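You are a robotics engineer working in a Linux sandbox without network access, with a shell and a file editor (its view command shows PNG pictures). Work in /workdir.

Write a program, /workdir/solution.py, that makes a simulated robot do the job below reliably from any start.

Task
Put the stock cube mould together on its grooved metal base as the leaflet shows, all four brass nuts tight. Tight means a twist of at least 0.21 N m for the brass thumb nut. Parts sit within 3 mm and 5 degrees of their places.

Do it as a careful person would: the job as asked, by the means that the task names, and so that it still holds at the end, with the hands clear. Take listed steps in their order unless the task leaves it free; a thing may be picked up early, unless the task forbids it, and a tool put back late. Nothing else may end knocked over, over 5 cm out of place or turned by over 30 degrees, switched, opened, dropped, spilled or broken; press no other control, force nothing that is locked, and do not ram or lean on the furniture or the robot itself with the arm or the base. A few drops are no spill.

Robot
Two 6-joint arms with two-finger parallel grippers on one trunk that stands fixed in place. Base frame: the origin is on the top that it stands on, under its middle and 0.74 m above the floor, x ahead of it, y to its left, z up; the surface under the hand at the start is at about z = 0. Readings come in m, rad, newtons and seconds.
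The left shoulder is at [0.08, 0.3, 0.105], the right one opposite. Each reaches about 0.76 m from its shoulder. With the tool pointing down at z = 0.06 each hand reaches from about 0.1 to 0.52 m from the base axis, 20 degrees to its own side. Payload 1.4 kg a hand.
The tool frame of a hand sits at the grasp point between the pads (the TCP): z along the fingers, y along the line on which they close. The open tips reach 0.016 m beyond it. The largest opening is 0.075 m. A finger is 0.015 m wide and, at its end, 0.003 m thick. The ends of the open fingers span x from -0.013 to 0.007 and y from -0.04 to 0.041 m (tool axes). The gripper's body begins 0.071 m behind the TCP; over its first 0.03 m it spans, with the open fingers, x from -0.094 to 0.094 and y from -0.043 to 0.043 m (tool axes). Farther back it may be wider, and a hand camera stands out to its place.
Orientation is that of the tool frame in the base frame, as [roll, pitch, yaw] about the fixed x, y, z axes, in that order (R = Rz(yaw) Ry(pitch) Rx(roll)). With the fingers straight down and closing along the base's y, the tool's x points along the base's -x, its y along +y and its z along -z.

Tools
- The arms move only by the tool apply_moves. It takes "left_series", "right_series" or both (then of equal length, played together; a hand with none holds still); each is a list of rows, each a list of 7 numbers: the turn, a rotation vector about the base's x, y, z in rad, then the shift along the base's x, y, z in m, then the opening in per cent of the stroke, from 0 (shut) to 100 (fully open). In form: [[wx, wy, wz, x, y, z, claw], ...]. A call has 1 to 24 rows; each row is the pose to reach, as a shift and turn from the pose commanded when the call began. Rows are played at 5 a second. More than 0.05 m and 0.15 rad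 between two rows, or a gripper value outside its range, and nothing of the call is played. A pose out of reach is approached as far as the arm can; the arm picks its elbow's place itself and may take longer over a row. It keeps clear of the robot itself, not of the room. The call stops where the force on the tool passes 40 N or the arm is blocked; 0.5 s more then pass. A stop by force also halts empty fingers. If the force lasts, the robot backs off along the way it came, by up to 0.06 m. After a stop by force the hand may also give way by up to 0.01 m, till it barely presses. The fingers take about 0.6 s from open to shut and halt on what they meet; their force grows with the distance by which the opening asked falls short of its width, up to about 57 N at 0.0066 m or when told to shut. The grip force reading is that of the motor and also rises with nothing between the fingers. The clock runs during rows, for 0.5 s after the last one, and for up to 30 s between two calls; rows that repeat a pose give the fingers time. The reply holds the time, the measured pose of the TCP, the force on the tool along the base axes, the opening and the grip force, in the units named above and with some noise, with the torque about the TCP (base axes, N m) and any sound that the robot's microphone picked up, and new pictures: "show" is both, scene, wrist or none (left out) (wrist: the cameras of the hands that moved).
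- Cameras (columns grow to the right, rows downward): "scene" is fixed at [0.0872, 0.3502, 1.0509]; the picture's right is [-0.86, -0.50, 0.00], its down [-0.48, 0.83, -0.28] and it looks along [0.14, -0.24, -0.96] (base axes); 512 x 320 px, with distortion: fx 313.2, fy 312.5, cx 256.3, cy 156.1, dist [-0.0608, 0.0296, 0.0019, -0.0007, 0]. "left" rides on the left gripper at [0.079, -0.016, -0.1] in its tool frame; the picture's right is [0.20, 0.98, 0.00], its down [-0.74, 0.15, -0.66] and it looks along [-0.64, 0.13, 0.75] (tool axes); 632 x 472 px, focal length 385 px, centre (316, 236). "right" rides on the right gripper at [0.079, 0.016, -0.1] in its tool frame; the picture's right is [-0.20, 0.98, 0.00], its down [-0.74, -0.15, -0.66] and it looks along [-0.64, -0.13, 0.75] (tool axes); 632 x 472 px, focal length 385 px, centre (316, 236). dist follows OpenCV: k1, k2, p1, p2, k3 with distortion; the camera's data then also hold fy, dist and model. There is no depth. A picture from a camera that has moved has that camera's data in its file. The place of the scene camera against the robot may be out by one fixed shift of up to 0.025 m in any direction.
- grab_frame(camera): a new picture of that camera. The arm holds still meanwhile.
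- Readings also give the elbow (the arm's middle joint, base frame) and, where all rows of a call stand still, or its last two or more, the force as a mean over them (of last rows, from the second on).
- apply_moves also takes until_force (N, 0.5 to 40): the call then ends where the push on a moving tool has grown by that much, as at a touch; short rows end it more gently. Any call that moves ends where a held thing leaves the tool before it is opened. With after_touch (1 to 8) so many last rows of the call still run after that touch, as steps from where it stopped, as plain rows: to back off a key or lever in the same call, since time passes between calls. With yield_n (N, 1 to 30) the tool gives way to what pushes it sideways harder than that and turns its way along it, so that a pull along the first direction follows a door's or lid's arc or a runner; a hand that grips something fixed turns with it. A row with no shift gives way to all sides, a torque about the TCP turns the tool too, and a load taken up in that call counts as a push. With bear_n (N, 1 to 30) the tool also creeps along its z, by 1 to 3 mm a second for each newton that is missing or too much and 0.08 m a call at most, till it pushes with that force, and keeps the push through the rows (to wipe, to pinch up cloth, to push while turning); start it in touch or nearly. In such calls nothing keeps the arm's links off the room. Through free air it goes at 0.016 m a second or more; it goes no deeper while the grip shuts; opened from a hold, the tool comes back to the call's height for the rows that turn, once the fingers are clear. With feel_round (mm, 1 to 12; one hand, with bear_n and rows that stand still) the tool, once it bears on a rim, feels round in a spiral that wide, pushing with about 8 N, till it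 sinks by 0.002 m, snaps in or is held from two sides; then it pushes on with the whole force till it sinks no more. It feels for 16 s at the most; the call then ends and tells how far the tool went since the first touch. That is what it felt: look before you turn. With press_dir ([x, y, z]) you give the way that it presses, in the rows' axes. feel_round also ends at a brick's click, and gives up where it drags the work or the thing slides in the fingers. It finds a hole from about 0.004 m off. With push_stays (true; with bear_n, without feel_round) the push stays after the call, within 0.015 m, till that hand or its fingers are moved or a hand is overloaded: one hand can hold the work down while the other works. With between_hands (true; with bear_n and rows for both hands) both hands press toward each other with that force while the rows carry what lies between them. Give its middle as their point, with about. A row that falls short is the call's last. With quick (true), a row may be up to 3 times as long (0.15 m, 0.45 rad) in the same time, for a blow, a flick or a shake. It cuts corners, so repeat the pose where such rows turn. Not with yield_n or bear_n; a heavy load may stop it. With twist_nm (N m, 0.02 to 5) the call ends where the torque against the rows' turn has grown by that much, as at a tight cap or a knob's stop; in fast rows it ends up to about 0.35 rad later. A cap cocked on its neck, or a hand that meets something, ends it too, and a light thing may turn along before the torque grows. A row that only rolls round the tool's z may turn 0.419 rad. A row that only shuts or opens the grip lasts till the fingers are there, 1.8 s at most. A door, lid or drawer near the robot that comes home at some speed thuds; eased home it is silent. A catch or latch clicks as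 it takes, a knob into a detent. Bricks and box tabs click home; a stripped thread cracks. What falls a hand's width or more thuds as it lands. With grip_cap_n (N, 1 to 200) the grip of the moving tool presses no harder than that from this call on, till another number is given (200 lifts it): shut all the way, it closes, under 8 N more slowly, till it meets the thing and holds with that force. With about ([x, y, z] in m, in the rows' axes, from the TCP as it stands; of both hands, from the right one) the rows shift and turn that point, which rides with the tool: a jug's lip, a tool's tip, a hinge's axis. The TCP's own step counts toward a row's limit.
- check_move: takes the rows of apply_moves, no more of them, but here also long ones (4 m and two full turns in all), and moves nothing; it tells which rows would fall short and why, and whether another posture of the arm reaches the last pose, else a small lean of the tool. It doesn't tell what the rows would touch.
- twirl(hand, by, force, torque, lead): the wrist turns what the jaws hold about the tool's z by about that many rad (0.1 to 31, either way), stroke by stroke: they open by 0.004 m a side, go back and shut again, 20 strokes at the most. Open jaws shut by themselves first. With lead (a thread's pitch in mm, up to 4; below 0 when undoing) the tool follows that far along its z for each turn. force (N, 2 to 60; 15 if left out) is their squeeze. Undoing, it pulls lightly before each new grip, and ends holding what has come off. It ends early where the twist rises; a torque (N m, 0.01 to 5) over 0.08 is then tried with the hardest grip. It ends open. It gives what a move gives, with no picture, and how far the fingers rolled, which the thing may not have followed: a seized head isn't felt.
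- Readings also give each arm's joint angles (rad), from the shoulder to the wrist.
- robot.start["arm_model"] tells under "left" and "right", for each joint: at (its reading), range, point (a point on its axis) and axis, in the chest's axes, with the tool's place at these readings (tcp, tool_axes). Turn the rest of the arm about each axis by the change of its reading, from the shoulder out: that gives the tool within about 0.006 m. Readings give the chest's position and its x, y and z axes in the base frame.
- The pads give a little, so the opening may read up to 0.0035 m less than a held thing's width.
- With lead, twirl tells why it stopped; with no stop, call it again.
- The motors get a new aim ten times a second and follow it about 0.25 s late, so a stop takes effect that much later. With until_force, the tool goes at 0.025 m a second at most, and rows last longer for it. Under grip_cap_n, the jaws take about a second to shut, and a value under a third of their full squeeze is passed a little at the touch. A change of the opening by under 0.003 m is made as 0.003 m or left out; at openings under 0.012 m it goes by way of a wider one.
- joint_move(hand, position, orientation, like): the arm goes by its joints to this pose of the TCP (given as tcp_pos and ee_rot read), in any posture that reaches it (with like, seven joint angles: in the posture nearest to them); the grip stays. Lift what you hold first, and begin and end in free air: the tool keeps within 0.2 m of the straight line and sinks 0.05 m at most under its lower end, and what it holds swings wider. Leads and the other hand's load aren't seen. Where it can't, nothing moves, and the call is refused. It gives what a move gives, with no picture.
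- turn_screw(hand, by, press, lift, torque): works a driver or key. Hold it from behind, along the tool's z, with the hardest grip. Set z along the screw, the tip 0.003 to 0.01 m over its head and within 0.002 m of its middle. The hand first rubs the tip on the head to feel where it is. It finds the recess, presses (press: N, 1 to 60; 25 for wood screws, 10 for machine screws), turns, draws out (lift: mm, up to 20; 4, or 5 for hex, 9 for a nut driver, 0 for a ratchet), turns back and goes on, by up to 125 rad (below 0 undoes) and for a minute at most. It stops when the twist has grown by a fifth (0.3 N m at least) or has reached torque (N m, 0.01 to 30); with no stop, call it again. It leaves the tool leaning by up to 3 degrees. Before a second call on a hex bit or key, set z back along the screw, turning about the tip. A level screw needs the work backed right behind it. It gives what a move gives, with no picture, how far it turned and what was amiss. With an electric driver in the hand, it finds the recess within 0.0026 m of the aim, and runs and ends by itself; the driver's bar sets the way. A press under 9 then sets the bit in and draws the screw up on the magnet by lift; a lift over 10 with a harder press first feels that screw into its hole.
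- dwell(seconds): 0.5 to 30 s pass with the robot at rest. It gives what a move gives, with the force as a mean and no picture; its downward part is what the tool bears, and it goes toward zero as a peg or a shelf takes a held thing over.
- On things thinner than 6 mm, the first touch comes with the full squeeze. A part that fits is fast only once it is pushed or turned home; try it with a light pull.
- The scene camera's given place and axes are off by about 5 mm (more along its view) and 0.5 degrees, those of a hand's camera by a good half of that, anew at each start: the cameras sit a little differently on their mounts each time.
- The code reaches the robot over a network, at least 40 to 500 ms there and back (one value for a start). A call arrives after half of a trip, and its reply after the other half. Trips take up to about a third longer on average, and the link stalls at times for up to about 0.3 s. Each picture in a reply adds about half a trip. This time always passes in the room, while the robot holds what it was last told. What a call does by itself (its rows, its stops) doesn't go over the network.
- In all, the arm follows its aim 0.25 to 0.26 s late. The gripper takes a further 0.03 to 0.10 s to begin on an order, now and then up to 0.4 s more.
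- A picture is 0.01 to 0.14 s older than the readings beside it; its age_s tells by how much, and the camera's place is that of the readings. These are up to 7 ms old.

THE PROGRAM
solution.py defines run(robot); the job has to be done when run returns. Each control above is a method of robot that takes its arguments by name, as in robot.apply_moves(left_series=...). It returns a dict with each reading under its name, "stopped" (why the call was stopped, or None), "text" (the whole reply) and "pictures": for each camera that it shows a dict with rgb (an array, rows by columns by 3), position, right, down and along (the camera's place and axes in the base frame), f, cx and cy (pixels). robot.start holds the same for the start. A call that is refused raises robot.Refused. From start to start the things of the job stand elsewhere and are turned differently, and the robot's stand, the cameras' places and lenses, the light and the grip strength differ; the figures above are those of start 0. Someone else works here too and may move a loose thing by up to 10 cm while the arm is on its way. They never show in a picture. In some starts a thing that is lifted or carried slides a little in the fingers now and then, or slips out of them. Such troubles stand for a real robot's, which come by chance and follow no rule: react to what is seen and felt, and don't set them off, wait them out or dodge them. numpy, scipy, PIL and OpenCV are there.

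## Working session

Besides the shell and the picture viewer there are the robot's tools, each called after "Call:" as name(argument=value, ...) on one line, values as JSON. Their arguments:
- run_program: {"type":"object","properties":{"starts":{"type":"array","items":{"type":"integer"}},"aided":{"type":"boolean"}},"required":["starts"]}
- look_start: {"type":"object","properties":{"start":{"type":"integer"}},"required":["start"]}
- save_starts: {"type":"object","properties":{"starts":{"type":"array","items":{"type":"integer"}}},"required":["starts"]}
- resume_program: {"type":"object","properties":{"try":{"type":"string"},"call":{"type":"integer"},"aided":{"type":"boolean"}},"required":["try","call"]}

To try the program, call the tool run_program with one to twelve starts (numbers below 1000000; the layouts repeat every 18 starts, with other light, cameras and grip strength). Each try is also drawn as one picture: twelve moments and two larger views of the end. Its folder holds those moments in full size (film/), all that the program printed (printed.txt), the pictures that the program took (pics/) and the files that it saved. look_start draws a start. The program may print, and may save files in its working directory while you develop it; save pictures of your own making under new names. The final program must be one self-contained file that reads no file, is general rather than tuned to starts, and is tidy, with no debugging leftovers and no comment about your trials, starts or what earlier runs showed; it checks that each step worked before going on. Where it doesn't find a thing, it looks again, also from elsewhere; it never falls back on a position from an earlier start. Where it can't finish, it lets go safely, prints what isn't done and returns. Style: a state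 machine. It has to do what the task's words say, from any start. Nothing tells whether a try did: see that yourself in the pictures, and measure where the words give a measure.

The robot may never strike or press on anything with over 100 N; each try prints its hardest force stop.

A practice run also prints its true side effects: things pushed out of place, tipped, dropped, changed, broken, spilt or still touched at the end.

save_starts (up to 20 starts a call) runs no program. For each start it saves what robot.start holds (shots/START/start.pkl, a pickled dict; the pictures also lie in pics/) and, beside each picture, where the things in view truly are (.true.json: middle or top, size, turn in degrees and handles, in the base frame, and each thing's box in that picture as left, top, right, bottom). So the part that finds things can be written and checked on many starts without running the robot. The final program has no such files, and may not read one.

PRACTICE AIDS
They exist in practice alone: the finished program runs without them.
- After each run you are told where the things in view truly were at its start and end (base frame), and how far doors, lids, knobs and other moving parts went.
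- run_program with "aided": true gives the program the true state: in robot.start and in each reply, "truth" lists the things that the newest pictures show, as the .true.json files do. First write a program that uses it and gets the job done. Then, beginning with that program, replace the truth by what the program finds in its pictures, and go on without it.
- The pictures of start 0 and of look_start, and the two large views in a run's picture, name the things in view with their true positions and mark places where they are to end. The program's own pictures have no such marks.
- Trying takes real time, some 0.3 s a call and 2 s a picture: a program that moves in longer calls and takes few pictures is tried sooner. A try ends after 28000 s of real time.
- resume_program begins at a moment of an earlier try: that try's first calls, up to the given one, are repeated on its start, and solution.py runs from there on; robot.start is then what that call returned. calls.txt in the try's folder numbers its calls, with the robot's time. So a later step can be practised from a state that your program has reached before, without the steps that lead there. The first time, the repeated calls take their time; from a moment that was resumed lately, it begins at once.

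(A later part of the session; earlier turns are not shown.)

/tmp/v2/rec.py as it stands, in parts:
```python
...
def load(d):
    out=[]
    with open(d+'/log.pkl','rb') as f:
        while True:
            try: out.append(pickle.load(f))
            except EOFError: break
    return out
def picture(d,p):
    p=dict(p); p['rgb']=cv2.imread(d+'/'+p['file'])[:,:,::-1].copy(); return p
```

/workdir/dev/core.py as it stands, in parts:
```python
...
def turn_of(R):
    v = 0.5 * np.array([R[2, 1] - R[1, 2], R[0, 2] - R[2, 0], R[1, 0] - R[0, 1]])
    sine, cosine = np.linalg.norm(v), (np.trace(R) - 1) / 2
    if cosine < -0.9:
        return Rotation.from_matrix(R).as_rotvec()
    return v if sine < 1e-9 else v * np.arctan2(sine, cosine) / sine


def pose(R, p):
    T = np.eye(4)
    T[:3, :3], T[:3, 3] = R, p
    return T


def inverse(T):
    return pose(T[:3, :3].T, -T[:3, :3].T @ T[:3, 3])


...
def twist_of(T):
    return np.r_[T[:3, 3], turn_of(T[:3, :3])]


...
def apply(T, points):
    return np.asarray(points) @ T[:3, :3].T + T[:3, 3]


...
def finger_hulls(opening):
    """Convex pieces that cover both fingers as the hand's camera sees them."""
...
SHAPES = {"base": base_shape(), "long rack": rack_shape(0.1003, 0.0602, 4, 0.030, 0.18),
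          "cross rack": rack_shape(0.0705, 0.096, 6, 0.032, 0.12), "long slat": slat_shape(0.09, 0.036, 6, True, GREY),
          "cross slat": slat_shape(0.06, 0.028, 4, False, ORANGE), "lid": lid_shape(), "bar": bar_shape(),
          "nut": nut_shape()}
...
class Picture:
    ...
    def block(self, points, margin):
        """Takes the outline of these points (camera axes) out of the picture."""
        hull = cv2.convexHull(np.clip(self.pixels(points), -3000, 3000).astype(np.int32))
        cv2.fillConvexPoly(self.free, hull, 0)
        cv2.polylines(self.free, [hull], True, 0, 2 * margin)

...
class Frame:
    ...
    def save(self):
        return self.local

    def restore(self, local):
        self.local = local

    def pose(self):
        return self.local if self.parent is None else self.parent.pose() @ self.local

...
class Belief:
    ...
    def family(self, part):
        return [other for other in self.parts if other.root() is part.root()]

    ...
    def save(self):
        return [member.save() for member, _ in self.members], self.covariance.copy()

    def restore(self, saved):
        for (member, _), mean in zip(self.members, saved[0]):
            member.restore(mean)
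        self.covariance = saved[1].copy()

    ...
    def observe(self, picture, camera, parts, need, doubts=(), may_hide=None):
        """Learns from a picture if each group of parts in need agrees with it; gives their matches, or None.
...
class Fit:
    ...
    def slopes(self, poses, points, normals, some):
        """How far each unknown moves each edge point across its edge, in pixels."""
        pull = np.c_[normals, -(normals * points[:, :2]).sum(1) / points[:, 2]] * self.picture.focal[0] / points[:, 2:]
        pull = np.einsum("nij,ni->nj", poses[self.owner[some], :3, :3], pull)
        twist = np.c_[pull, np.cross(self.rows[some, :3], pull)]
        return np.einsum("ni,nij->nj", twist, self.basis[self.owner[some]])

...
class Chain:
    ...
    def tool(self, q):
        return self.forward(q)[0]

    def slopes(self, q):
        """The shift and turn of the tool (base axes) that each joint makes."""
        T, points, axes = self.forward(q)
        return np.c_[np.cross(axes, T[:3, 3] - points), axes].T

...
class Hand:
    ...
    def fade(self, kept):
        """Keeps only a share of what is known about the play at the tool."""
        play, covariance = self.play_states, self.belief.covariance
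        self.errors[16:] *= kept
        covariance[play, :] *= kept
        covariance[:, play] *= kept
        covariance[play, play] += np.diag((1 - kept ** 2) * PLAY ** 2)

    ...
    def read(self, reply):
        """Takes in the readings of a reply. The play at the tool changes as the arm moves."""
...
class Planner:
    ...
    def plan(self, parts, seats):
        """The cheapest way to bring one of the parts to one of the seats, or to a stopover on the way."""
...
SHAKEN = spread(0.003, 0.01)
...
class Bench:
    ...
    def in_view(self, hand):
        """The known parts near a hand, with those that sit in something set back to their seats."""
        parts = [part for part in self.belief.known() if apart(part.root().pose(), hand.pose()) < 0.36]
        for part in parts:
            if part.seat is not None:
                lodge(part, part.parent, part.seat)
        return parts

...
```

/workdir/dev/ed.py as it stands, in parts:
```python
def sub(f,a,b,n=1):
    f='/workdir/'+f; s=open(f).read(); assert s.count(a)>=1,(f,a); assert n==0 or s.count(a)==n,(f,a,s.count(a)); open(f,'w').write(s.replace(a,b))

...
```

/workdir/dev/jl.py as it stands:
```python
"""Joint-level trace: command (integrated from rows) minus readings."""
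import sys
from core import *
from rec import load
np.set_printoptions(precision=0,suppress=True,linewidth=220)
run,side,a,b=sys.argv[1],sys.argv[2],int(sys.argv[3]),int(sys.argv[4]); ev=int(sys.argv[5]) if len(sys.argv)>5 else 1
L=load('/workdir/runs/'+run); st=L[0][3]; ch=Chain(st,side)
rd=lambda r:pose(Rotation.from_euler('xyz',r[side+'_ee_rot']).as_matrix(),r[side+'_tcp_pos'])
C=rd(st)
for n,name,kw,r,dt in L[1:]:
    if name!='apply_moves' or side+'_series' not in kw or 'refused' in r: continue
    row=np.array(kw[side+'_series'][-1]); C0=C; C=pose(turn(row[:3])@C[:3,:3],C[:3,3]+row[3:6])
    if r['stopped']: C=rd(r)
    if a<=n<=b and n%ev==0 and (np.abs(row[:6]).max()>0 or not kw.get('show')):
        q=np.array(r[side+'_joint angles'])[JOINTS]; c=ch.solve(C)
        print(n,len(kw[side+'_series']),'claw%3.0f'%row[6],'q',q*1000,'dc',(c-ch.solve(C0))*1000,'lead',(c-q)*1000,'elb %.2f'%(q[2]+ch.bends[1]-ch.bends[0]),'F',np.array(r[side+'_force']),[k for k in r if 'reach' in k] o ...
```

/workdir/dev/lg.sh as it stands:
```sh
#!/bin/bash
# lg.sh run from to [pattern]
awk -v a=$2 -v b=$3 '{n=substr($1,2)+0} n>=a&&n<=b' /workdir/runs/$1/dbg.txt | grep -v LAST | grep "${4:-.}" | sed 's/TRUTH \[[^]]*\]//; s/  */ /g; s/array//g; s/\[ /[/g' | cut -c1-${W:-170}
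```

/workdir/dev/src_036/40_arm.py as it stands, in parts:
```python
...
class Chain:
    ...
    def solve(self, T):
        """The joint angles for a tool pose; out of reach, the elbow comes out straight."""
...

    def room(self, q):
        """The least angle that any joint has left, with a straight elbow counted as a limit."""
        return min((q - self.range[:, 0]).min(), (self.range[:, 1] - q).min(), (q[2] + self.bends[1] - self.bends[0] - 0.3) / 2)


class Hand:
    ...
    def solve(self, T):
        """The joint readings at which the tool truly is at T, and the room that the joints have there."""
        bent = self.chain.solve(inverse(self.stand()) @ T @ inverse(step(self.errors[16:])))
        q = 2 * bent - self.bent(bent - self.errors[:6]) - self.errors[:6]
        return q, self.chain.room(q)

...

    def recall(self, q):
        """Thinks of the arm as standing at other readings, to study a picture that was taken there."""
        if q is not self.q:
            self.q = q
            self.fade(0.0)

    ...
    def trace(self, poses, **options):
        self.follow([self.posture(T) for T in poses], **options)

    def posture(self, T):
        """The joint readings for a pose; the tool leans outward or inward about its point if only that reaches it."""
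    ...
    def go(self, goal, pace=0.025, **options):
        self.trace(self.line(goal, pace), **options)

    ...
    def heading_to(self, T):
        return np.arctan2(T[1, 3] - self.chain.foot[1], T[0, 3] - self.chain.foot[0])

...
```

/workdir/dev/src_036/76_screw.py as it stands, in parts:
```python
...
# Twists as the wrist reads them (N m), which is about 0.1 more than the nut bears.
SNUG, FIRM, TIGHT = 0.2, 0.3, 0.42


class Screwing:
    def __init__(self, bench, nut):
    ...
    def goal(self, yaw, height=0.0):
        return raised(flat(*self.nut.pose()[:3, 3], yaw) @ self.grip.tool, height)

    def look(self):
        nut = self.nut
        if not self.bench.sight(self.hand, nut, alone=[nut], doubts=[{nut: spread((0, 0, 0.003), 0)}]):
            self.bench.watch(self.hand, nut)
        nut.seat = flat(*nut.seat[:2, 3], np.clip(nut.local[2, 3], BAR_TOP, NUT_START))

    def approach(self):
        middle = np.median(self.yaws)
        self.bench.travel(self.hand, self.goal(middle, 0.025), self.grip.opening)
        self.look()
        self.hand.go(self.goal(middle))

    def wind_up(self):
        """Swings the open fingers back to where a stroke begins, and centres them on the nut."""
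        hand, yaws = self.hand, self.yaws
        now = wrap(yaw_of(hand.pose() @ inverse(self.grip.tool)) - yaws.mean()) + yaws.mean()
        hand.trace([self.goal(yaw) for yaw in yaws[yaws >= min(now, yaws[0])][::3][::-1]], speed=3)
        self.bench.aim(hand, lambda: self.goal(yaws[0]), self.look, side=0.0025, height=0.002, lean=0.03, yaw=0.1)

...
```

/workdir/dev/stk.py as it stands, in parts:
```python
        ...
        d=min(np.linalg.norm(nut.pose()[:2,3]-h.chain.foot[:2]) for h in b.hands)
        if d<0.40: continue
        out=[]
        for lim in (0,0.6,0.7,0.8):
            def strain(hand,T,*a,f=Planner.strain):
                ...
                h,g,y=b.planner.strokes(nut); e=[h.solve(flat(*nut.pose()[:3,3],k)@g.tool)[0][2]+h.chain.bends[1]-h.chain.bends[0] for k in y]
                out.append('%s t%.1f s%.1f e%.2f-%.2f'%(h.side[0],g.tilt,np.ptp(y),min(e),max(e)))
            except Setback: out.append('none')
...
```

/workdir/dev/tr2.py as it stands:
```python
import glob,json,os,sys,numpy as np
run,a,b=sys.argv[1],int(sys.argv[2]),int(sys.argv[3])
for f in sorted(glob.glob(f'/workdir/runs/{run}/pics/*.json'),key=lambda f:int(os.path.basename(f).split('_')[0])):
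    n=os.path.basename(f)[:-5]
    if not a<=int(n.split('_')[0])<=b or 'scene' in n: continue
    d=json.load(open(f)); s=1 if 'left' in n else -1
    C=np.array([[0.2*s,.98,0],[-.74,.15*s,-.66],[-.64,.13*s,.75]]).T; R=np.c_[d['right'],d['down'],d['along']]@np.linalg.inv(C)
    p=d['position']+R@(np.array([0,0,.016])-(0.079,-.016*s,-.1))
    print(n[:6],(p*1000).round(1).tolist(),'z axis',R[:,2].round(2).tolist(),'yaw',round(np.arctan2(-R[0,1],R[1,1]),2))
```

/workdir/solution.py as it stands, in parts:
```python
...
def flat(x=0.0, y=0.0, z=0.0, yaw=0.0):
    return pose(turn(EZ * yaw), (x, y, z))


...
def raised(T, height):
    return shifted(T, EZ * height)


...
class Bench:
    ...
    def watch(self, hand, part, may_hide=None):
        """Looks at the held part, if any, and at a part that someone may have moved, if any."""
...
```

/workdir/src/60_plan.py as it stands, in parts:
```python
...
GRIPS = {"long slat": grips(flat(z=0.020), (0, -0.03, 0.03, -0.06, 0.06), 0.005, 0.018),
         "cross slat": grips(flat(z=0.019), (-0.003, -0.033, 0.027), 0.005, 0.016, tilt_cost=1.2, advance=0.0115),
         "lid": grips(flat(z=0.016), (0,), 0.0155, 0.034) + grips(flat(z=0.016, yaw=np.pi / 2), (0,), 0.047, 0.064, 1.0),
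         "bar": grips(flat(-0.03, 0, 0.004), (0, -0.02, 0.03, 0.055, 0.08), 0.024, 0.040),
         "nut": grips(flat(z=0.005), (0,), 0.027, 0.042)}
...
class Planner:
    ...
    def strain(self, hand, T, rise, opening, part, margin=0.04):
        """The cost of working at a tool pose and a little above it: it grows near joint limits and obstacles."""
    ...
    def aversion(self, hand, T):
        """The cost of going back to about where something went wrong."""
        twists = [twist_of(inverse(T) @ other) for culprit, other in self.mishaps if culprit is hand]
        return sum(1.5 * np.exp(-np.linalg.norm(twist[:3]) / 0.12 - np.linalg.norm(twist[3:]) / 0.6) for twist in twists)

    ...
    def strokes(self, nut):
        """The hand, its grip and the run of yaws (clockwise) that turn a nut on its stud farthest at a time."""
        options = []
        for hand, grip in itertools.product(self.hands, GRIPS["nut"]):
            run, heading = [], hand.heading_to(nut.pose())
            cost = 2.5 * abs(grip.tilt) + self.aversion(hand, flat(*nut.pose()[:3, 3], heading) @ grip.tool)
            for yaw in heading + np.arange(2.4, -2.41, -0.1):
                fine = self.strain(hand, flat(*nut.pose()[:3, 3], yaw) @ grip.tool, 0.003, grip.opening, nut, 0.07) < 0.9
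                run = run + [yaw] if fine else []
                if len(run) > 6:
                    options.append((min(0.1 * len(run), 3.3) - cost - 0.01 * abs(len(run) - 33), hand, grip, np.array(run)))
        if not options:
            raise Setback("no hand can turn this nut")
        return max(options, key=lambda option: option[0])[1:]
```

View /workdir/dev/a.png

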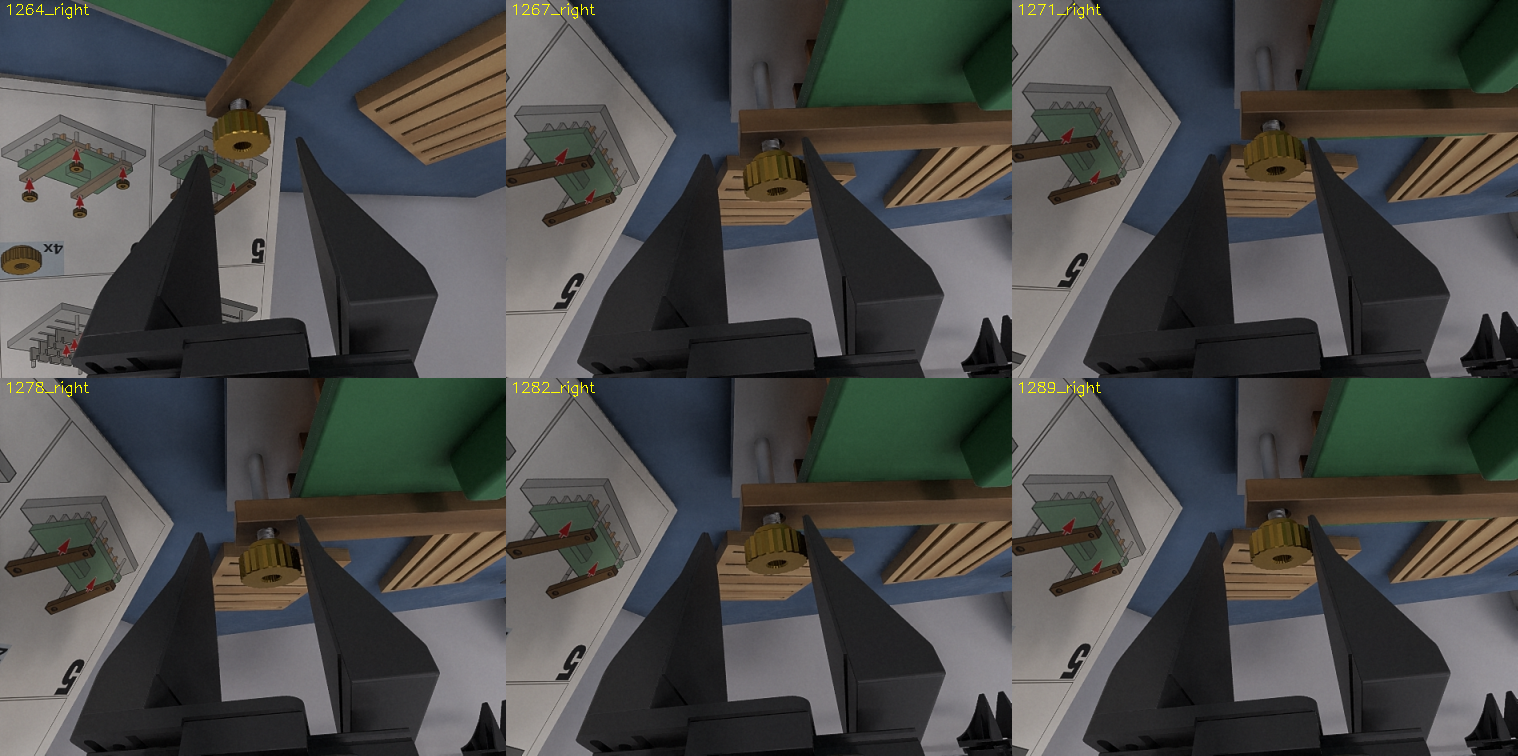

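```bash
cd /workdir/dev; cat > rq.py <<'E'
"""Feeds logged replies to the filter from a checkpoint and prints the play that each picture asks for."""
import sys,pickle,glob
from core import *
from rec import load,picture
np.set_printoptions(precision=1,suppress=True,linewidth=220)
run,side,a,b=sys.argv[1],sys.argv[2],int(sys.argv[3]),int(sys.argv[4])
d='/workdir/runs/'+run; L=load(d); j=pickle.load(open(f'{d}/ck/{a:04d}.pkl','rb')); B=j.bench
for p in B.belief.parts: p.shape=SHAPES[p.kind]
h=B.hands[side=='right']; print(h.chain.range.T*1000)
keep=B.belief.save()
for n,name,kw,r,dt in L:
    if not a<n<=b or name!='apply_moves' or side+'_series' not in kw: continue
    h.read(r)
    if side in r['pictures']:
        B.belief.restore(keep); h.fade(0.0)
        pic=Picture(picture(d,r['pictures'][side])); pic.free[int(0.82*pic.height):]=0
        for hull in finger_hulls(h.opening): pic.block(apply(inverse(h.camera.local),hull),5)
        T0=h.pose(); parts=B.in_view(h)
        m=B.belief.observe(pic,h.camera,parts,[B.belief.family(B.base)],[{h:SHAKEN},{h:2.5*SHAKEN}])
        T=h.pose(); tw=np.r_[T[:3,3]-T0[:3,3],turn_of(T[:3,:3]@T0[:3,:3].T)]
        S=h.chain.slopes(h.q); W=np.r_[[1/.001]*3,[1/.005]*3]
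        one=[(np.linalg.norm((tw-S[:,k]*c)*W),k,c) for k in range(6) for c in [(S[:,k]*W)@(tw*W)/((S[:,k]*W)**2).sum()]]
        print(n,'q',(h.q*1000).round(),m and round(m[0].edges,2),tw*1000,'joint %d %.0f res %.1f'%(min(one)[1],1000*min(one)[2],min(one)[0]),'fk',(twist_of(inverse(h.chain.tool(h.q))@h.reading)*1000)[:3])
E
OMP_NUM_THREADS=1 python3 rq.py 031_start316 right 1261 1330 | sed 's/  */ /g; s/\[ /[/g'; OMP_NUM_THREADS=1 python3 rq.py 031_start316 right 1071 1110 | sed 's/  */ /g; s/\[ /[/g'
```

```text
[[-2583.1 -1535.9 34.9 -1535.9 34.9 -2059.5]
 [3019.4 2059.5 3054.3 1535.9 3106.7 2059.5]]
1264 q [514. 576. 1176. 1003. 1562. 54.] 0.84 [-0.3 0.1 0.2 4.3 -2.2 -1.6] joint 5 3 res 0.9 fk [-0.2 -0.6 -0. ]
1267 q [430. 834. 800. 1415. 1113. -1086.] 0.83 [10.4 -3.2 -5. -1. 3. -6.4] joint 0 -15 res 9.3 fk [0.9 -0.3 -0.4]
1271 q [430. 811. 802. 1423. 1113. -1093.] 0.81 [9.8 -2.8 -4. -2.2 -0.1 -5.8] joint 0 -14 res 8.4 fk [0.7 -0.4 -0.6]
1278 q [424. 835. 804. 1425. 1129. -1086.] 0.8 [10.1 -3.4 -4.5 -1.7 0.1 -6.9] joint 0 -15 res 8.7 fk [0.5 -0.5 -0.3]
1282 q [423. 826. 805. 1416. 1108. -1099.] 0.84 [10. -3.6 -4. -1.7 1.3 -7.4] joint 0 -16 res 8.3 fk [0.4 -0.5 -0.4]
1289 q [429. 834. 784. 1428. 1110. -1091.] 0.82 [10.6 -4.6 -3.9 -3.7 0.8 -9.7] joint 0 -18 res 8.3 fk [0.8 -0.6 -0.5]
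1291 q [433. 820. 811. 1427. 1109. -1098.] 0.74 [9.7 -2.8 -4.4 -3.1 1.2 -6.7] joint 0 -14 res 8.5 fk [-1.2 0.6 0.6]
1300 q [419. 832. 803. 1430. 1119. -1091.] 0.84 [10.3 -4. -4.3 -1.3 -0.7 -7. ] joint 0 -16 res 8.5 fk [0.6 -0.6 -0.4]
1304 q [427. 817. 822. 1402. 1118. -1095.] 0.76 [8.8 -3.2 -3.9 -1.8 1. -5.6] joint 0 -14 res 7.5 fk [0.4 -0.1 -0.5]
1311 q [427. 844. 776. 1438. 1112. -1090.] 0.8 [10.7 -2.5 -4.4 -1.9 1.4 -5.1] joint 0 -14 res 9.4 fk [0.2 -0.4 -0.6]
1315 q [431. 810. 840. 1401. 1110. -1120.] 0.83 [9.1 -3.8 -3.7 -3.5 -1. -6.6] joint 0 -15 res 7.4 fk [0.8 -0.4 -0.5]
1324 q [421. 825. 818. 1405. 1112. -1087.] 0.76 [9.5 -3.3 -4.4 -1.4 -0.1 -6. ] joint 0 -15 res 8.2 fk [0.5 -0.4 -0.4]
1328 q [425. 849. 769. 1447. 1108. -1093.] 0.77 [10.9 -4. -4.4 -2.1 1. -8. ] joint 0 -17 res 9.0 fk [0.2 -0.3 -0.1]
[[-2583.1 -1535.9 34.9 -1535.9 34.9 -2059.5]
 [3019.4 2059.5 3054.3 1535.9 3106.7 2059.5]]
1073 q [299. 601. 1043. 1387. 1583. 56.] 0.84 [3.1 -3.1 0. -1.2 -2.2 -5.4] joint 0 -9 res 2.2 fk [0.2 -0.8 0. ]
1076 q [319. 609. 1127. 1442. 1386. -1220.] 0.86 [2.5 -1.5 -0.5 -4. -6.3 -2.5] joint 4 9 res 2.4 fk [-1. 0.5 0.2]
1080 q [326. 611. 1127. 1442. 1386. -1222.] 0.85 [2.5 -1.8 -0.2 -3.4 -6.1 -3. ] joint 0 -6 res 2.4 fk [-1. 0.5 -0. ]
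1089 q [316. 622. 1123. 1441. 1384. -1221.] 0.84 [3.3 -1.6 -0.4 -3.8 -7.4 -2.8] joint 3 -9 res 3.0 fk [-1.2 0.2 -0.1]
1091 q [324. 627. 1111. 1459. 1383. -1224.] 0.85 [3.2 -1.8 -0.5 -3.8 -6. -3.1] joint 0 -6 res 3.0 fk [-1.2 0.6 0.1]
1097 q [321. 627. 1113. 1445. 1386. -1216.] 0.83 [3.3 -1.6 -0.2 -4.1 -7.1 -3. ] joint 3 -9 res 3.0 fk [-1.3 0.2 -0.1]
1099 q [321. 626. 1114. 1448. 1375. -1217.] 0.85 [3. -1.6 -0.1 -4.3 -5.8 -3. ] joint 4 9 res 2.8 fk [-1.1 0.5 -0.1]
1105 q [316. 611. 1141. 1443. 1388. -1225.] 0.84 [3. -1.5 -0.2 -4.4 -6.1 -1.9] joint 4 9 res 2.8 fk [-1.3 0.2 0.4]
1108 q [327. 620. 1126. 1444. 1388. -1226.] 0.83 [3. -1.6 -0.2 -3.7 -6. -2.2] joint 4 9 res 2.8 fk [0.8 -0.3 -0.2]
```

```bash
cd /workdir/dev; sed -i "s/,'joint %d %.0f res %.1f'.*$/,'model',(T0-h.reading)[:3,3]*1000,'seen',(T-h.reading)[:3,3]*1000,(turn_of(T[:3,:3]@h.reading[:3,:3].T)*1000).round())/" rq.py; for x in "1071 1082" "1171 1182" "1261 1272" "1559 1570" "1599 1606" "1628 1640"; do OMP_NUM_THREADS=1 python3 rq.py 031_start316 right $x | tail -n +3 | sed 's/  */ /g; s/\[ /[/g'; done; cat fitarm.py | head -70; ls -la arm_*.pkl
```

```text
1073 q [299. 601. 1043. 1387. 1583. 56.] 0.84 [3.1 -3.1 0. -1.2 -2.2 -5.4] model [14.6 12.6 1.3] seen [17.7 9.5 1.4] [24. -98. 74.]
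1076 q [319. 609. 1127. 1442. 1386. -1220.] 0.86 [2.5 -1.5 -0.5 -4. -6.3 -2.5] model [16.3 13.3 0.5] seen [18.8 11.8 0. ] [34. -109. 72.]
1080 q [326. 611. 1127. 1442. 1386. -1222.] 0.85 [2.5 -1.8 -0.2 -3.4 -6.1 -3. ] model [16.1 13.5 0.2] seen [18.6 11.6 0. ] [36. -108. 72.]
1173 q [644. 257. 1561. 1429. 1564. -385.] 0.85 [-2. 0.6 1.6 1.9 -4.3 1.4] model [11.1 15.9 -5. ] seen [9. 16.5 -3.4] [72. -77. 77.]
1176 q [707. 45. 1904. 1286. 1586. -1907.] 0.81 [-2.5 1.4 1.8 5.5 -1.6 4. ] model [8.1 19.7 1.2] seen [5.6 21.1 3. ] [77. -68. 80.]
1179 q [708. 47. 1913. 1284. 1589. -1914.] 0.8 [-1.7 0.7 1.6 5.1 -1.4 2.1] model [7.9 20.3 1.1] seen [6.1 21. 2.6] [74. -70. 82.]
1264 q [514. 576. 1176. 1003. 1562. 54.] 0.84 [-0.3 0.1 0.2 4.3 -2.2 -1.6] model [8.3 17. 7.8] seen [8. 17.1 8.1] [39. -99. 76.]
1267 q [430. 834. 800. 1415. 1113. -1086.] 0.83 [10.4 -3.2 -5. -1. 3. -6.4] model [12.4 18.8 3.7] seen [22.8 15.6 -1.3] [53. -114. 70.]
1271 q [430. 811. 802. 1423. 1113. -1093.] 0.81 [9.8 -2.8 -4. -2.2 -0.1 -5.8] model [12.3 18.7 3.8] seen [22.1 15.9 -0.2] [51. -116. 72.]
1564 q [316. 607. 1082. 1368. 1559. 41.] 0.86 [1.5 -0.7 0.5 1.1 -1.1 -2.1] model [15.7 10.8 0.2] seen [17.2 10.1 0.7] [31. -101. 75.]
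1567 q [327. 628. 1139. 1446. 1388. -1311.] 0.85 [1.3 -0.6 -0.1 -1.1 -3. -1.5] model [17.4 13.6 -0.6] seen [18.7 13. -0.7] [41. -110. 76.]
1569 q [327. 628. 1132. 1453. 1388. -1312.] 0.85 [1.5 -0.6 -0.2 -1.5 -2.4 -1.9] model [17.4 13.9 -0.6] seen [18.9 13.3 -0.8] [41. -109. 74.]
1601 q [640. 251. 1591. 1395. 1581. -383.] 0.84 [-1.6 0.4 1.5 3. -3.1 -0.5] model [11.4 15.3 -4.7] seen [9.8 15.7 -3.2] [72. -79. 77.]
1604 q [707. 45. 1923. 1258. 1578. -1915.] 0.8 [-2.5 1.2 1.3 2.9 -0.7 4.2] model [7.7 19.6 1.5] seen [5.1 20.9 2.8] [77. -68. 81.]
1630 q [507. 692. 922. 1224. 1581. 50.] 0.8 [2.5 -2. 0.1 -1.6 -1.8 0.2] model [10.8 18. 5.5] seen [13.3 16. 5.6] [38. -97. 80.]
1633 q [464. 857. 759. 1422. 1215. -955.] 0.84 [10. -0.1 -4.9 0.9 2.1 -0.8] model [13.3 19. 2.8] seen [23.3 18.9 -2.1] [55. -111. 76.]
1637 q [474. 808. 829. 1393. 1246. -962.] 0.84 [8.2 -1.4 -3.9 -3.7 -1.1 -3.5] model [13.2 17.6 3.1] seen [21.5 16.3 -0.8] [53. -108. 71.]
from rp import *
from scipy.optimize import least_squares
import sys
def fit(run,side,sig):
    D=[d for v in pickle.load(open(f'/tmp/ext_{run}.pkl','rb')).values() for d in v if d[0]==side]
    st=rec.load('/workdir/runs/'+run)[0][3]; C=Chain(st,side); kinds=sorted({d[3] for d in D}); P0={d[3]:d[6] for d in D}; cam0=D[-1][7]
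    tr={}
    for t in st['truth']: tr.setdefault(t['name'],[]).append(t['centre'][:2])
    tp={'base':tr['mould base'][0],'long rack':np.mean(tr['long slat'],0),'cross rack':np.mean(tr['cross slat'],0)}
    pre=[]
    for d in D:
        T,pts,ax=C.forward(d[1]); w=(pts[4]+T[:3,3])/2
        pre.append((np.cross(w-pts[1:5],ax[1:5])[:,2]-(0.3,0.2,0,0),np.linalg.inv(np.linalg.cholesky(d[5]+np.diag(spread(0.0006,0.002)**2)))))
    foot=pose(np.eye(3),C.foot)
    sg=np.r_[0.012,0.03,0.03,0.04,0.04,0.045,spread(sig['st'],sig['st']*3.3),np.full(4,sig['sag']),np.full(6,sig['gain']),spread(0.0005,0.003),np.full(6,sig['bl']),np.tile([.01,.01,.03],len(kinds))]
    def res(z,raw=False):
        x=z*sg; out=[]; P={k:P0[k]@flat(x[34+3*i],x[35+3*i],0,x[36+3*i]) for i,k in enumerate(kinds)}
        S=foot@step(x[6:12])@inverse(foot); cam=cam0@step(x[22:28])
        for d,(lv,W) in zip(D,pre):
            q=d[1]+x[:6]+np.r_[0,x[12:16]*lv,0]+x[16:22]*(d[1]-(0,.5,1.4,1.2,1.57,0))
            e=twist_of(inverse(P[d[3]]@d[4])@S@C.tool(q)@cam); out.append(e if raw else W@e)
        if raw: return np.array(out)
        return np.r_[np.ravel(out),z,np.ravel([(P[k][:2,3]-tp[k])/0.0005 for k in kinds])]
    z=np.zeros(len(sg))
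    for it in range(3):
        r=res(z); J=np.array([(res(z+1e-4*e)-r)/1e-4 for e in np.eye(len(z))]).T; z-=np.linalg.lstsq(J,r,rcond=None)[0]
    x=mm(z*sg); print(run[-1],side[0],len(D),'cost',round((res(z)**2).sum()),'rms',mm(res(z,1).std(0)),'off',x[:6],'stand',x[6:12],'sag',x[12:16],'gain',x[16:22].round())
for sig in (dict(st=.003,sag=.02,gain=1e-6,bl=1e-6),dict(st=.003,sag=.2,gain=1e-6,bl=1e-6),dict(st=.003,sag=.2,gain=.02,bl=1e-6)):
    print(sig)
    for run in '0123': fit('017_start'+run,'left',sig)
-rw-r--r-- 1 agent agent 241628 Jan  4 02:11 arm_028_start220.pkl
-rw-r--r-- 1 agent agent 240380 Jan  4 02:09 arm_028_start222.pkl
-rw-r--r-- 1 agent agent 211903 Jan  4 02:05 arm_028_start223.pkl
-rw-r--r-- 1 agent agent 284052 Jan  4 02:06 arm_028_start226.pkl
-rw-r--r-- 1 agent agent 264378 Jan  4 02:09 arm_028_start232.pkl
-rw-r--r-- 1 agent agent 236004 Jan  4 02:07 arm_028_start233.pkl
-rw-r--r-- 1 agent agent 241553 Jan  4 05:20 arm_031_start314.pkl
-rw-r--r-- 1 agent agent 437010 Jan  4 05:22 arm_031_start316.pkl
```

```bash
cd /workdir/dev; cat > py.py <<'E'
import sys,pickle,glob
from core import *
np.set_printoptions(precision=1,suppress=True,linewidth=220)
for run in sys.argv[1:]:
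    S=collections.defaultdict(list); big=[]
    for f in sorted(glob.glob(f'/workdir/runs/{run}/ck/*.pkl')):
        try: j=pickle.load(open(f,'rb'))
        except Exception: continue
        if j.state in('fit','carry') and j.plan:
            p=np.linalg.norm(j.plan.hand.errors[16:19])*1000; S[j.state].append(p)
            if p>3: big.append(f'{j.state[0]}:{j.kind[:3]}:{p:.1f}')
    if S: print(run,int(run.split('start')[1])%18,*[f'{k} {np.percentile(v,[50,90])}' for k,v in S.items()],*big[:9])
E
OMP_NUM_THREADS=1 python3 py.py $(cd ../runs; ls -d 02[7-9]_* 03[0-7]_* | while read r; do [ -f $r/dbg.txt ] && grep -q STROKES $r/dbg.txt && echo $r; done) | sed 's/  */ /g'
```

```text
027_start186 6 carry [0.5 1. ] fit [0.7 1.5]
027_start187 7 carry [0.8 1.4] fit [0.9 1.6]
027_start190 10 carry [0.8 1.7] fit [0.7 1.6]
027_start197 17 carry [0.6 1. ] fit [0.8 1.5]
027_start213 15 carry [0.6 1.1] fit [0.7 1.2] f:lid:3.4
028_start195 15 carry [0.7 1.2] fit [0.6 1. ] f:lid:3.9
028_start220 4 carry [0.7 1.1] fit [0.8 1. ]
028_start222 6 carry [0.6 1.1] fit [0.6 1.3]
028_start223 7 carry [0.6 1.1] fit [0.5 1. ]
028_start224 8 carry [0.8 1.1] fit [0.7 1.2]
028_start226 10 carry [1.3 3. ] fit [1. 2.] f:cro:3.5 c:cro:3.1 c:cro:3.1
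028_start232 16 carry [0.6 1.4] fit [0.8 1.2]
028_start233 17 carry [0.5 0.6] fit [0.7 1.1]
031_start306 0 carry [0.5 1.1] fit [0.7 1.5]
031_start309 3 carry [0.6 1.4] fit [0.7 1.3]
031_start314 8 carry [0.8 1.4] fit [1. 1.6]
031_start315 9 carry [0.6 1.2] fit [0.6 1.1]
031_start316 10 carry [0.7 2.1] fit [1.7 5.2] f:lon:9.9 f:lon:7.2 f:bar:5.2 f:bar:3.1 f:nut:4.6 f:nut:3.4
031_start319 13 carry [0.4 1. ] fit [0.6 1.2]
037_start432 0 carry [0.7 1.1] fit [0.6 1. ]
037_start436 4 carry [0.5 0.8] fit [0.7 1. ]
037_start447 15 carry [0.8 1.1] fit [0.6 1.2]
```

```bash
cd /workdir; cat runs/036_start447/printed.txt; python3 dev/tr2.py 036_start447 600 5000 | awk -F'[][,]' '{k=sprintf("%d %d",$2/40,$3/40); if ($4>88 || k!=p) print; p=k}' | cut -c1-90 | tail -32
```

```text
pick: the nut isn't where it was
screw: the left arm has met something
The mould is together and its four nuts are tight.
602_ri [234.5, -271.5, 116.2] z axis [-0.05, -0.05, -1.0] yaw 1.24
607_le [505.2, 85.6, 66.3] z axis [0.0, -0.07, -1.0] yaw 1.41
617_le [450.7, 175.8, 127.8] z axis [-0.01, -0.06, -1.0] yaw 1.55
619_le [452.2, 171.9, 92.4] z axis [-0.01, -0.06, -1.0] yaw 1.55
621_le [451.1, 171.5, 91.6] z axis [-0.01, -0.06, -1.0] yaw 1.55
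629_le [450.8, 172.5, 117.3] z axis [-0.02, -0.06, -1.0] yaw 1.55
632_le [184.9, -184.0, 66.5] z axis [-0.15, -0.49, -0.86] yaw -1.73
646_le [446.6, 50.4, 118.5] z axis [0.44, -0.11, -0.89] yaw -0.09
662_le [445.0, 50.3, 110.2] z axis [0.44, -0.11, -0.89] yaw -0.09
664_le [282.9, 48.8, 107.7] z axis [-0.04, -0.05, -1.0] yaw -0.37
737_le [444.0, 50.3, 107.3] z axis [0.22, -0.22, -0.95] yaw -0.53
817_le [286.4, 167.3, 105.4] z axis [-0.03, -0.05, -1.0] yaw 0.04
877_le [447.0, 168.6, 105.2] z axis [0.09, -0.06, -1.0] yaw 0.14
944_le [283.2, 48.6, 97.1] z axis [-0.04, -0.05, -1.0] yaw -0.36
966_le [445.2, 51.6, 94.5] z axis [0.13, -0.16, -0.98] yaw -0.52
998_le [287.0, 166.5, 99.1] z axis [-0.03, -0.06, -1.0] yaw 0.04
1042_l [448.8, 169.8, 96.4] z axis [0.08, -0.05, -1.0] yaw 0.14
1063_l [282.9, 47.1, 97.3] z axis [-0.05, -0.05, -1.0] yaw -0.36
1073_l [444.9, 50.2, 94.6] z axis [0.13, -0.16, -0.98] yaw -0.52
1085_l [286.9, 167.9, 98.2] z axis [-0.03, -0.05, -1.0] yaw 0.05
1094_l [446.6, 168.2, 98.0] z axis [0.09, -0.05, -1.0] yaw 0.14
1104_l [447.5, 166.8, 99.8] z axis [0.08, -0.05, -1.0] yaw 0.14
```

```bash
cd /workdir; python3 dev/tr2.py 036_start447 1094 5000 | cut -c1-90; sed -n '1094,1118p' runs/036_start447/calls.txt | tr '\n' ';' | sed 's/apply_moves//g'; grep -h -B7 "SETBACK.*met something" runs/027_start190/dbg.txt runs/028_start226/dbg.txt | grep -v LAST | sed 's/TRUTH \[[^]]*\]//; s/  */ /g; s/\[ /[/g' | cut -c1-150 | tail -30
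```

```text
1094_l [446.6, 168.2, 98.0] z axis [0.09, -0.05, -1.0] yaw 0.14
1097_l [448.7, 191.0, 65.2] z axis [-0.05, 0.11, -0.99] yaw 1.75
1104_l [447.5, 166.8, 99.8] z axis [0.08, -0.05, -1.0] yaw 0.14
1107_l [449.0, 170.4, 73.8] z axis [-0.04, 0.04, -1.0] yaw 1.74
1109_l [448.6, 169.9, 72.4] z axis [-0.04, 0.04, -1.0] yaw 1.74
```

```bash
cd /workdir/dev; cat > bs2.py <<'E'
import sys,re,numpy as np
for run in sys.argv[1:]:
    tilt=None; back=False
    for l in open(f'/workdir/runs/{run}/dbg.txt'):
        if 'STROKES' in l: tilt=l.split('STROKES')[1].strip(); back=True
        elif tilt is not None and 'open 0.042' in l: back=True
        elif tilt is not None and 'open 0 ' in l: back=False
        elif tilt is not None and (' step ' in l or 'settle' in l) and back:
            v=np.array(re.findall(r'-?\d+\.?\d*(?:e[-+]\d+)?',l.split('[')[2]),float)
            if np.linalg.norm(v[:3])>6.5 and int(run.split('start')[1])%18!=10: print(run,tilt,re.sub(' +',' ',l.strip())[:120])
E
python3 bs2.py $(cd ../runs; ls -d 02[0-9]_* 03[0-7]_* | while read r; do [ -f $r/dbg.txt ] && grep -q STROKES $r/dbg.txt && echo $r; done)
```

```text
027_start197 left tilt 0.4 span 2.2 0.4s [740] step [-1.4 1.2 -8.4 10. 16.6 0.9] F [-3.3 3.4 -1.6] T [-40. 20. -40.]
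027_start197 left tilt 0.4 span 2.2 0.4s [749] step [-4.6 3.5 -4.3 19.6 16.8 2.3] F [-2.7 1.7 -2.2] T [-70. -10. 0.]
028_start224 left tilt 0.1 span 3.2 0.9s [976] step [ -1.2 -6.6 5.4 -39.3 -7.8 5.1] F [ 2.3 -0.6 0.6] T [-10. -40. -70.]
031_start306 left tilt 0.2 span 2.4 0.5s [636] step [ -1.3 1.3 7.4 -17.3 -22.1 -1.8] F [ 0.9 -1. -0.1] T [-40. 0. -20.]
031_start306 left tilt 0.2 span 2.4 0.5s [644] step [-3.4 1.4 -6.6 11.6 20.2 3.5] F [-0.4 -1.3 0. ] T [-20. 70. -30.]
031_start306 left tilt 0.2 span 2.6 0.5s [1047] step [-4.4 -1.7 -4.6 -1.4 7.2 -2.1] F [0.9 0.4 0.4] T [-10. -10. -30.]
031_start319 left tilt 0.0 span 3.2 1.1s [578] step [ -2.1 -0.8 10. -30.2 -10.2 6.1] F [ 1.6 -1.2 -0.5] T [ 50. 40. -20.]
037_start436 right tilt 0.1 span 3.2 0.6s [808] step [ 3.3 1.4 5.6 8.5 -14.9 1.9] F [2.8 0.9 0.3] T [ 10. -10. -10.]
037_start447 left tilt 0.1 span 3.2 0.6s [1075] step [ 1.4 -18.7 7. -69.9 -10.6 -4.2] F [1. 4.4 1.2] T [ 50. -40. -110.]
037_start447 left tilt 0.1 span 3.2 0.6s [1079] settle 3 [-3.9 2.4 -5.4 22.7 5.5 -7.9]
```

```bash
cd /workdir; W=130 dev/lg.sh 037_start447 1070 1083 | grep -v "STATE\|POOR\| nut " ; cd dev; sed -i 's/ and (np.abs(row\[:6\]).max()>0 or not kw.get(.show.))//' jl.py; OMP_NUM_THREADS=1 python3 jl.py 037_start447 left 1071 1083 | sed 's/\.//g; s/  */ /g; s/\[ /[/g'; python3 - <<'E'
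from rec import load
import numpy as np
np.set_printoptions(precision=3,suppress=True,linewidth=200)
L=load('/workdir/runs/037_start447')
for n in (1075,):
    print(np.array(L[n][2]['left_series'])); print(L[n][3]['text'][:900]); print(L[n][3]['clock']-L[n-1][3]['clock'])
E
```

```text
[1071] open 0.042 -> 0.0422 0.1 F [-0.6 0.7 0.7] T [50. 40. 30.]
[1071] STROKES left tilt 0.1 span 3.2 0.6s
[1072] travel left [-0.7 1.5 -4.2 7.9 8.9 0.2]
[1073] obs l OK b280:0.82 n84:0.79 | b280:0.82 n84:0.79 0.6s F [1.9 -0.5 1.1] op 42.2
[1074] go [-0.5 0.1 1.3 -0.8 -3. 0.6] F [2.4 -1.3 1.1]
[1075] step [1.4 -18.7 7. -69.9 -10.6 -4.2] F [1. 4.4 1.2] T [50. -40. -110.] 
[1076] obs l OK b285:0.81 n78:0.74 | b283:0.80 n78:0.73 0.6s F [1.7 4.2 1. ] op 42.2
[1079] settle 3 [-3.9 2.4 -5.4 22.7 5.5 -7.9]
[1080] obs l OK b355:0.79 n84:0.84 | b360:0.80 n84:0.81 0.5s F [1.1 0.1 -0.7] op 42.2
[1082] settle 2 [-0.5 -0.9 -0.8 9.4 -7.7 -6.9]
[1083] open 0 -> 0.0265 58.1 F [0.9 -0.5 0.7] T [-70. -170. 30.]
1071 2 claw 56 q [323 30 1953 1169 1508 1241] dc [0 0 0 0 0 0] lead [2 11 0 -11 1 -3] elb 171 F [-1 1 1] 
1072 10 claw 56 q [271 627 1025 1389 1541 415] dc [-59 575 -906 212 38 -830] lead [-5 -11 22 -18 6 -7] elb 078 F [1 0 2] 
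1073 1 claw 56 q [271 627 1025 1389 1541 415] dc [0 0 0 0 0 0] lead [-5 -11 22 -18 6 -7] elb 078 F [2 -0 1] 
1074 3 claw 56 q [271 625 1154 1276 1546 414] dc [-1 -10 137 -116 6 0] lead [-6 -18 30 -22 7 -6] elb 091 F [2 -1 1] 
1075 7 claw 56 q [222 515 1340 1353 1667 1972] dc [-25 -108 172 83 38 1577] lead [18 -16 15 -16 -75 13] elb 110 F [1 4 1] 
1076 1 claw 56 q [222 515 1340 1351 1667 1972] dc [0 0 0 0 0 0] lead [18 -16 15 -14 -75 13] elb 110 F [2 4 1] 
1077 2 claw 56 q [223 517 1333 1360 1660 1976] dc [18 0 -36 -0 -69 0] lead [35 -18 -14 -23 -137 9] elb 109 F [-2 8 -4] 
1078 2 claw 56 q [281 517 1306 1356 1489 1983] dc [18 3 -19 -0 -61 0] lead [-5 -15 -6 -19 -27 3] elb 107 F [-1 -0 -2] 
1079 3 claw 56 q [229 517 1295 1358 1583 1984] dc [-55 -0 -0 17 129 -0] lead [-8 -15 5 -4 8 1] elb 105 F [2 -1 0] 
1080 1 claw 56 q [229 517 1295 1358 1581 1984] dc [0 0 0 0 0 0] lead [-8 -15 5 -4 10 1] elb 105 F [1 0 -1] 
1081 1 claw 56 q [227 517 1306 1358 1593 1984] dc [-0 0 22 -3 15 1] lead [-6 -15 17 -7 13 2] elb 107 F [3 -2 1] 
1082 1 claw 56 q [227 517 1311 1358 1593 1983] dc [-0 1 8 0 0 1] lead [-6 -15 19 -7 13 4] elb 107 F [2 -1 0] 
1083 3 claw 0 q [227 517 1311 1361 1593 1984] dc [0 0 0 0 0 0] lead [-6 -15 19 -10 13 3] elb 107 F [1 -0 1] 
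[[ 0.001  0.008  0.11  -0.    -0.    -0.001 56.   ]
 [ 0.011  0.037  0.411 -0.003  0.    -0.001 56.   ]
 [ 0.016  0.051  0.712 -0.002  0.    -0.    56.   ]
 [ 0.021  0.065  1.013 -0.001  0.001 -0.    56.   ]
 [ 0.026  0.079  1.314 -0.001  0.001 -0.001 56.   ]
 [ 0.021  0.111  1.604 -0.003 -0.006 -0.    56.   ]
 [ 0.021  0.111  1.604 -0.003 -0.006 -0.    56.   ]]
clock: 2012.7
left_tcp_pos: [0.4479, 0.1877, 0.0793]
left_ee_rot: [3.119, 0.113, -1.394]
left_force: [1.0, 4.4, 1.2]
left_ft_torque: [0.05, -0.04, -0.11]
left_opening: 0.0422
left_grasp_force: 0.0
left_joint angles: [0.222, 0.515, 0.0, 1.34, 1.353, 1.667, 1.972]
left_elbow: [0.207, 0.267, 0.3351]
right_tcp_pos: [0.1058, -0.4971, 0.204]
right_ee_rot: [-3.093, 0.162, 1.879]
right_force: [1.1, -0.7, 1.0]
right_ft_torque: [-0.07, 0.03, 0.0]
right_opening: 0.0336
right_grasp_force: 0.1
right_joint angles: [-1.299, -0.195, 0.0, 1.667, 1.506, 1.614, -0.037]
right_elbow: [0.0521, -0.2701, 0.364]
left joints allow a turn about the tool's z of: [4.189, 0.0]
chest position: [-0.0001, -0.0001, 0.1051]
chest axes: [[1.0, 0.0, 0.0], [0.0, 1.0, 0.0], [0.0, 0.0, 1.0]]
2.1000000000001364
```

```bash
cd /workdir; python3 - <<'E'
import sys; sys.path.insert(0,'dev')
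from ed import sub
sub('src/76_screw.py','''SNUG, FIRM, TIGHT = 0.2, 0.3, 0.42
''','''SNUG, FIRM, TIGHT = 0.2, 0.3, 0.42
# The open fingers swing back this much higher than they grip, so as not to catch on the bar if the arm dips.
HOP = 0.009
''')
sub('src/76_screw.py','''            self.bench.watch(self.hand, nut)
''','''            self.bench.watch(self.hand, nut)
        self.hand.keep_offset()
''')
sub('src/76_screw.py','''        self.hand.go(self.goal(middle))
''','''        self.hand.go(self.goal(middle, HOP))
''')
sub('src/76_screw.py','''        hand.trace([self.goal(yaw) for yaw in yaws[yaws >= min(now, yaws[0])][::3][::-1]], speed=3)
''','''        swing = [self.goal(yaw, HOP) for yaw in (now, *yaws[yaws >= min(now + 0.05, yaws[0])][::3][::-1])]
        hand.trace([*swing, self.goal(yaws[0], HOP / 2), self.goal(yaws[0])], speed=3)
''')
sub('src/40_arm.py','''    def recall(self, q):
''','''    def keep_offset(self):
        """Takes what is too large for passing play as a lasting error, for work that keeps coming back to one posture."""
        play = self.errors[16:19]
        excess = play * (1 - 0.002 / max(np.linalg.norm(play), 0.002))
        self.errors[6:9] += self.pose()[:3, :3] @ excess
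        self.errors[16:19] -= excess

    def recall(self, q):
''')
sub('src/40_arm.py','''    def room(self, q):
        """The least angle that any joint has left, with a straight elbow counted as a limit."""
        return min((q - self.range[:, 0]).min(), (self.range[:, 1] - q).min(), (q[2] + self.bends[1] - self.bends[0] - 0.3) / 2)
''','''    def elbow(self, q):
        return q[2] + self.bends[1] - self.bends[0]

    def room(self, q):
        """The least angle that any joint has left, with a straight elbow counted as a limit."""
        return min((q - self.range[:, 0]).min(), (self.range[:, 1] - q).min(), (self.elbow(q) - 0.3) / 2)
''')
sub('src/60_plan.py','''        """The hand, its grip and the run of yaws (clockwise) that turn a nut on its stud farthest at a time."""
        options = []
        for hand, grip in itertools.product(self.hands, GRIPS["nut"]):
            run, heading = [], hand.heading_to(nut.pose())
            cost = 2.5 * abs(grip.tilt) + self.aversion(hand, flat(*nut.pose()[:3, 3], heading) @ grip.tool)
            for yaw in heading + np.arange(2.4, -2.41, -0.1):
                fine = self.strain(hand, flat(*nut.pose()[:3, 3], yaw) @ grip.tool, 0.003, grip.opening, nut, 0.07) < 0.9
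''','''        """The hand, its grip and the run of yaws (clockwise) that turn a nut on its stud farthest at a time.

        The elbow stays well bent if it can: a stretched arm is stiff along its length, and would shove the mould.
        """
        options = []
        for hand, grip, (bend, dislike) in itertools.product(self.hands, GRIPS["nut"], ((0.7, 0.0), (0.0, 1.5))):
            run, heading = [], hand.heading_to(nut.pose())
            cost = dislike + 2.5 * abs(grip.tilt) + self.aversion(hand, flat(*nut.pose()[:3, 3], heading) @ grip.tool)
            for yaw in heading + np.arange(2.4, -2.41, -0.1):
                T = flat(*nut.pose()[:3, 3], yaw) @ grip.tool
                fine = hand.chain.elbow(hand.solve(T)[0]) > bend and self.strain(hand, T, 0.003, grip.opening, nut, 0.07) < 0.9
''')
E
python3 dev/build.py; cat dev/drops.py; cat runs/035_start423/solution.py | head -20; sed -i 's/for lim in (0,0.6,0.7,0.8)/for lim in (0,)/; s/if d<0.40: continue/if d<0.0: continue/' dev/stk.py; python3 - <<'E'
import re
s=open('/workdir/dev/stk.py').read()
s=s.replace("out.append('%s t%.1f s%.1f e%.2f-%.2f'%(h.side[0],g.tilt,np.ptp(y),min(e),max(e)))","out.append('%s t%.1f s%.1f e%.2f-%.2f hoproom %.2f'%(h.side[0],g.tilt,np.ptp(y),min(e),max(e),min(h.solve(raised(flat(*nut.pose()[:3,3],k)@g.tool,HOP))[1] for k in y)))")
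open('/workdir/dev/stk.py','w').write(s)
E
cd dev; OMP_NUM_THREADS=1 python3 stk.py | awk '$2>0.43 || $NF<0.05'
```

```text
import sys; sys.path.insert(0,'/workdir/dev')
import rec,glob,numpy as np
for d in sorted(glob.glob('/workdir/runs/'+sys.argv[1])):
    try: L=rec.load(d)
    except FileNotFoundError: continue
    for n,name,kw,r,dt in L:
        if 'left the tool' in str(r.get('stopped')):
            s='left' if 'left_series' in kw else 'right'; p=np.array(r[s+'_tcp_pos'])
            print(d[-11:],n,r['clock'],r['stopped'][:20],len(kw[s+'_series']),p,r[s+'_opening'],[k for k in r if k not in L[0][3]])
            for m in range(n,min(n+12,len(L))):
                t=[t for t in L[m][3].get('truth',[]) if L[m][3].get('pictures') and np.linalg.norm(t['centre'][:2]-p[:2])<.03]
                if t: print('   ',m,[(u['name'],u['centre'],u['tilt']) for u in t]); break
import sys; sys.path.insert(0,'/workdir/dev')
import dbg, core
def run(robot):
    key=int(robot.start['pictures']['scene']['rgb'].sum())%3
    todo={'nut',['lid','bar','bar'][key]}; fit=core.Fitting.fit
    def forced(s):
        fit_now=s.part.kind not in todo or not s.target.seat or s.part.kind=='bar' and not s.bench.seated('bar')
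        if fit_now: return fit(s)
        todo.remove(s.part.kind); raise core.Misfit('forced '+s.part.kind)
    core.Fitting.fit=forced
    dbg.main(robot,resume=None,stop=lambda j:j.state=='choose' and len(j.bench.seated('nut'))>=1)
0 0.461 l t0.4 s2.6 e0.72-1.10 hoproom 0.14
2 0.441 l t0.2 s3.2 e0.77-0.85 hoproom 0.06
2 0.501 r t0.5 s1.8 e0.73-1.03 hoproom 0.19
3 0.473 r t0.4 s2.2 e0.72-1.02 hoproom 0.19
3 0.449 l t0.2 s2.8 e0.70-0.77 hoproom 0.07
4 0.492 r t0.5 s2.0 e0.74-1.09 hoproom 0.19
6 0.444 r t0.2 s3.2 e0.74-0.82 hoproom 0.05
7 0.445 r t0.2 s3.2 e0.73-0.81 hoproom 0.05
10 0.480 r t0.4 s2.0 e0.71-0.97 hoproom 0.18
11 0.471 l t0.4 s2.2 e0.75-1.03 hoproom 0.20
12 0.465 r t0.4 s2.4 e0.74-1.07 hoproom 0.19
12 0.482 l t0.5 s2.2 e0.75-1.15 hoproom 0.20
15 0.462 l t0.4 s2.6 e0.72-1.10 hoproom 0.13
16 0.503 r t0.5 s1.8 e0.70-1.01 hoproom 0.18
16 0.444 r t0.2 s3.2 e0.74-0.82 hoproom 0.05
17 0.487 l t0.5 s2.2 e0.71-1.12 hoproom 0.18
17 0.479 r t0.4 s2.0 e0.72-0.97 hoproom 0.19
```

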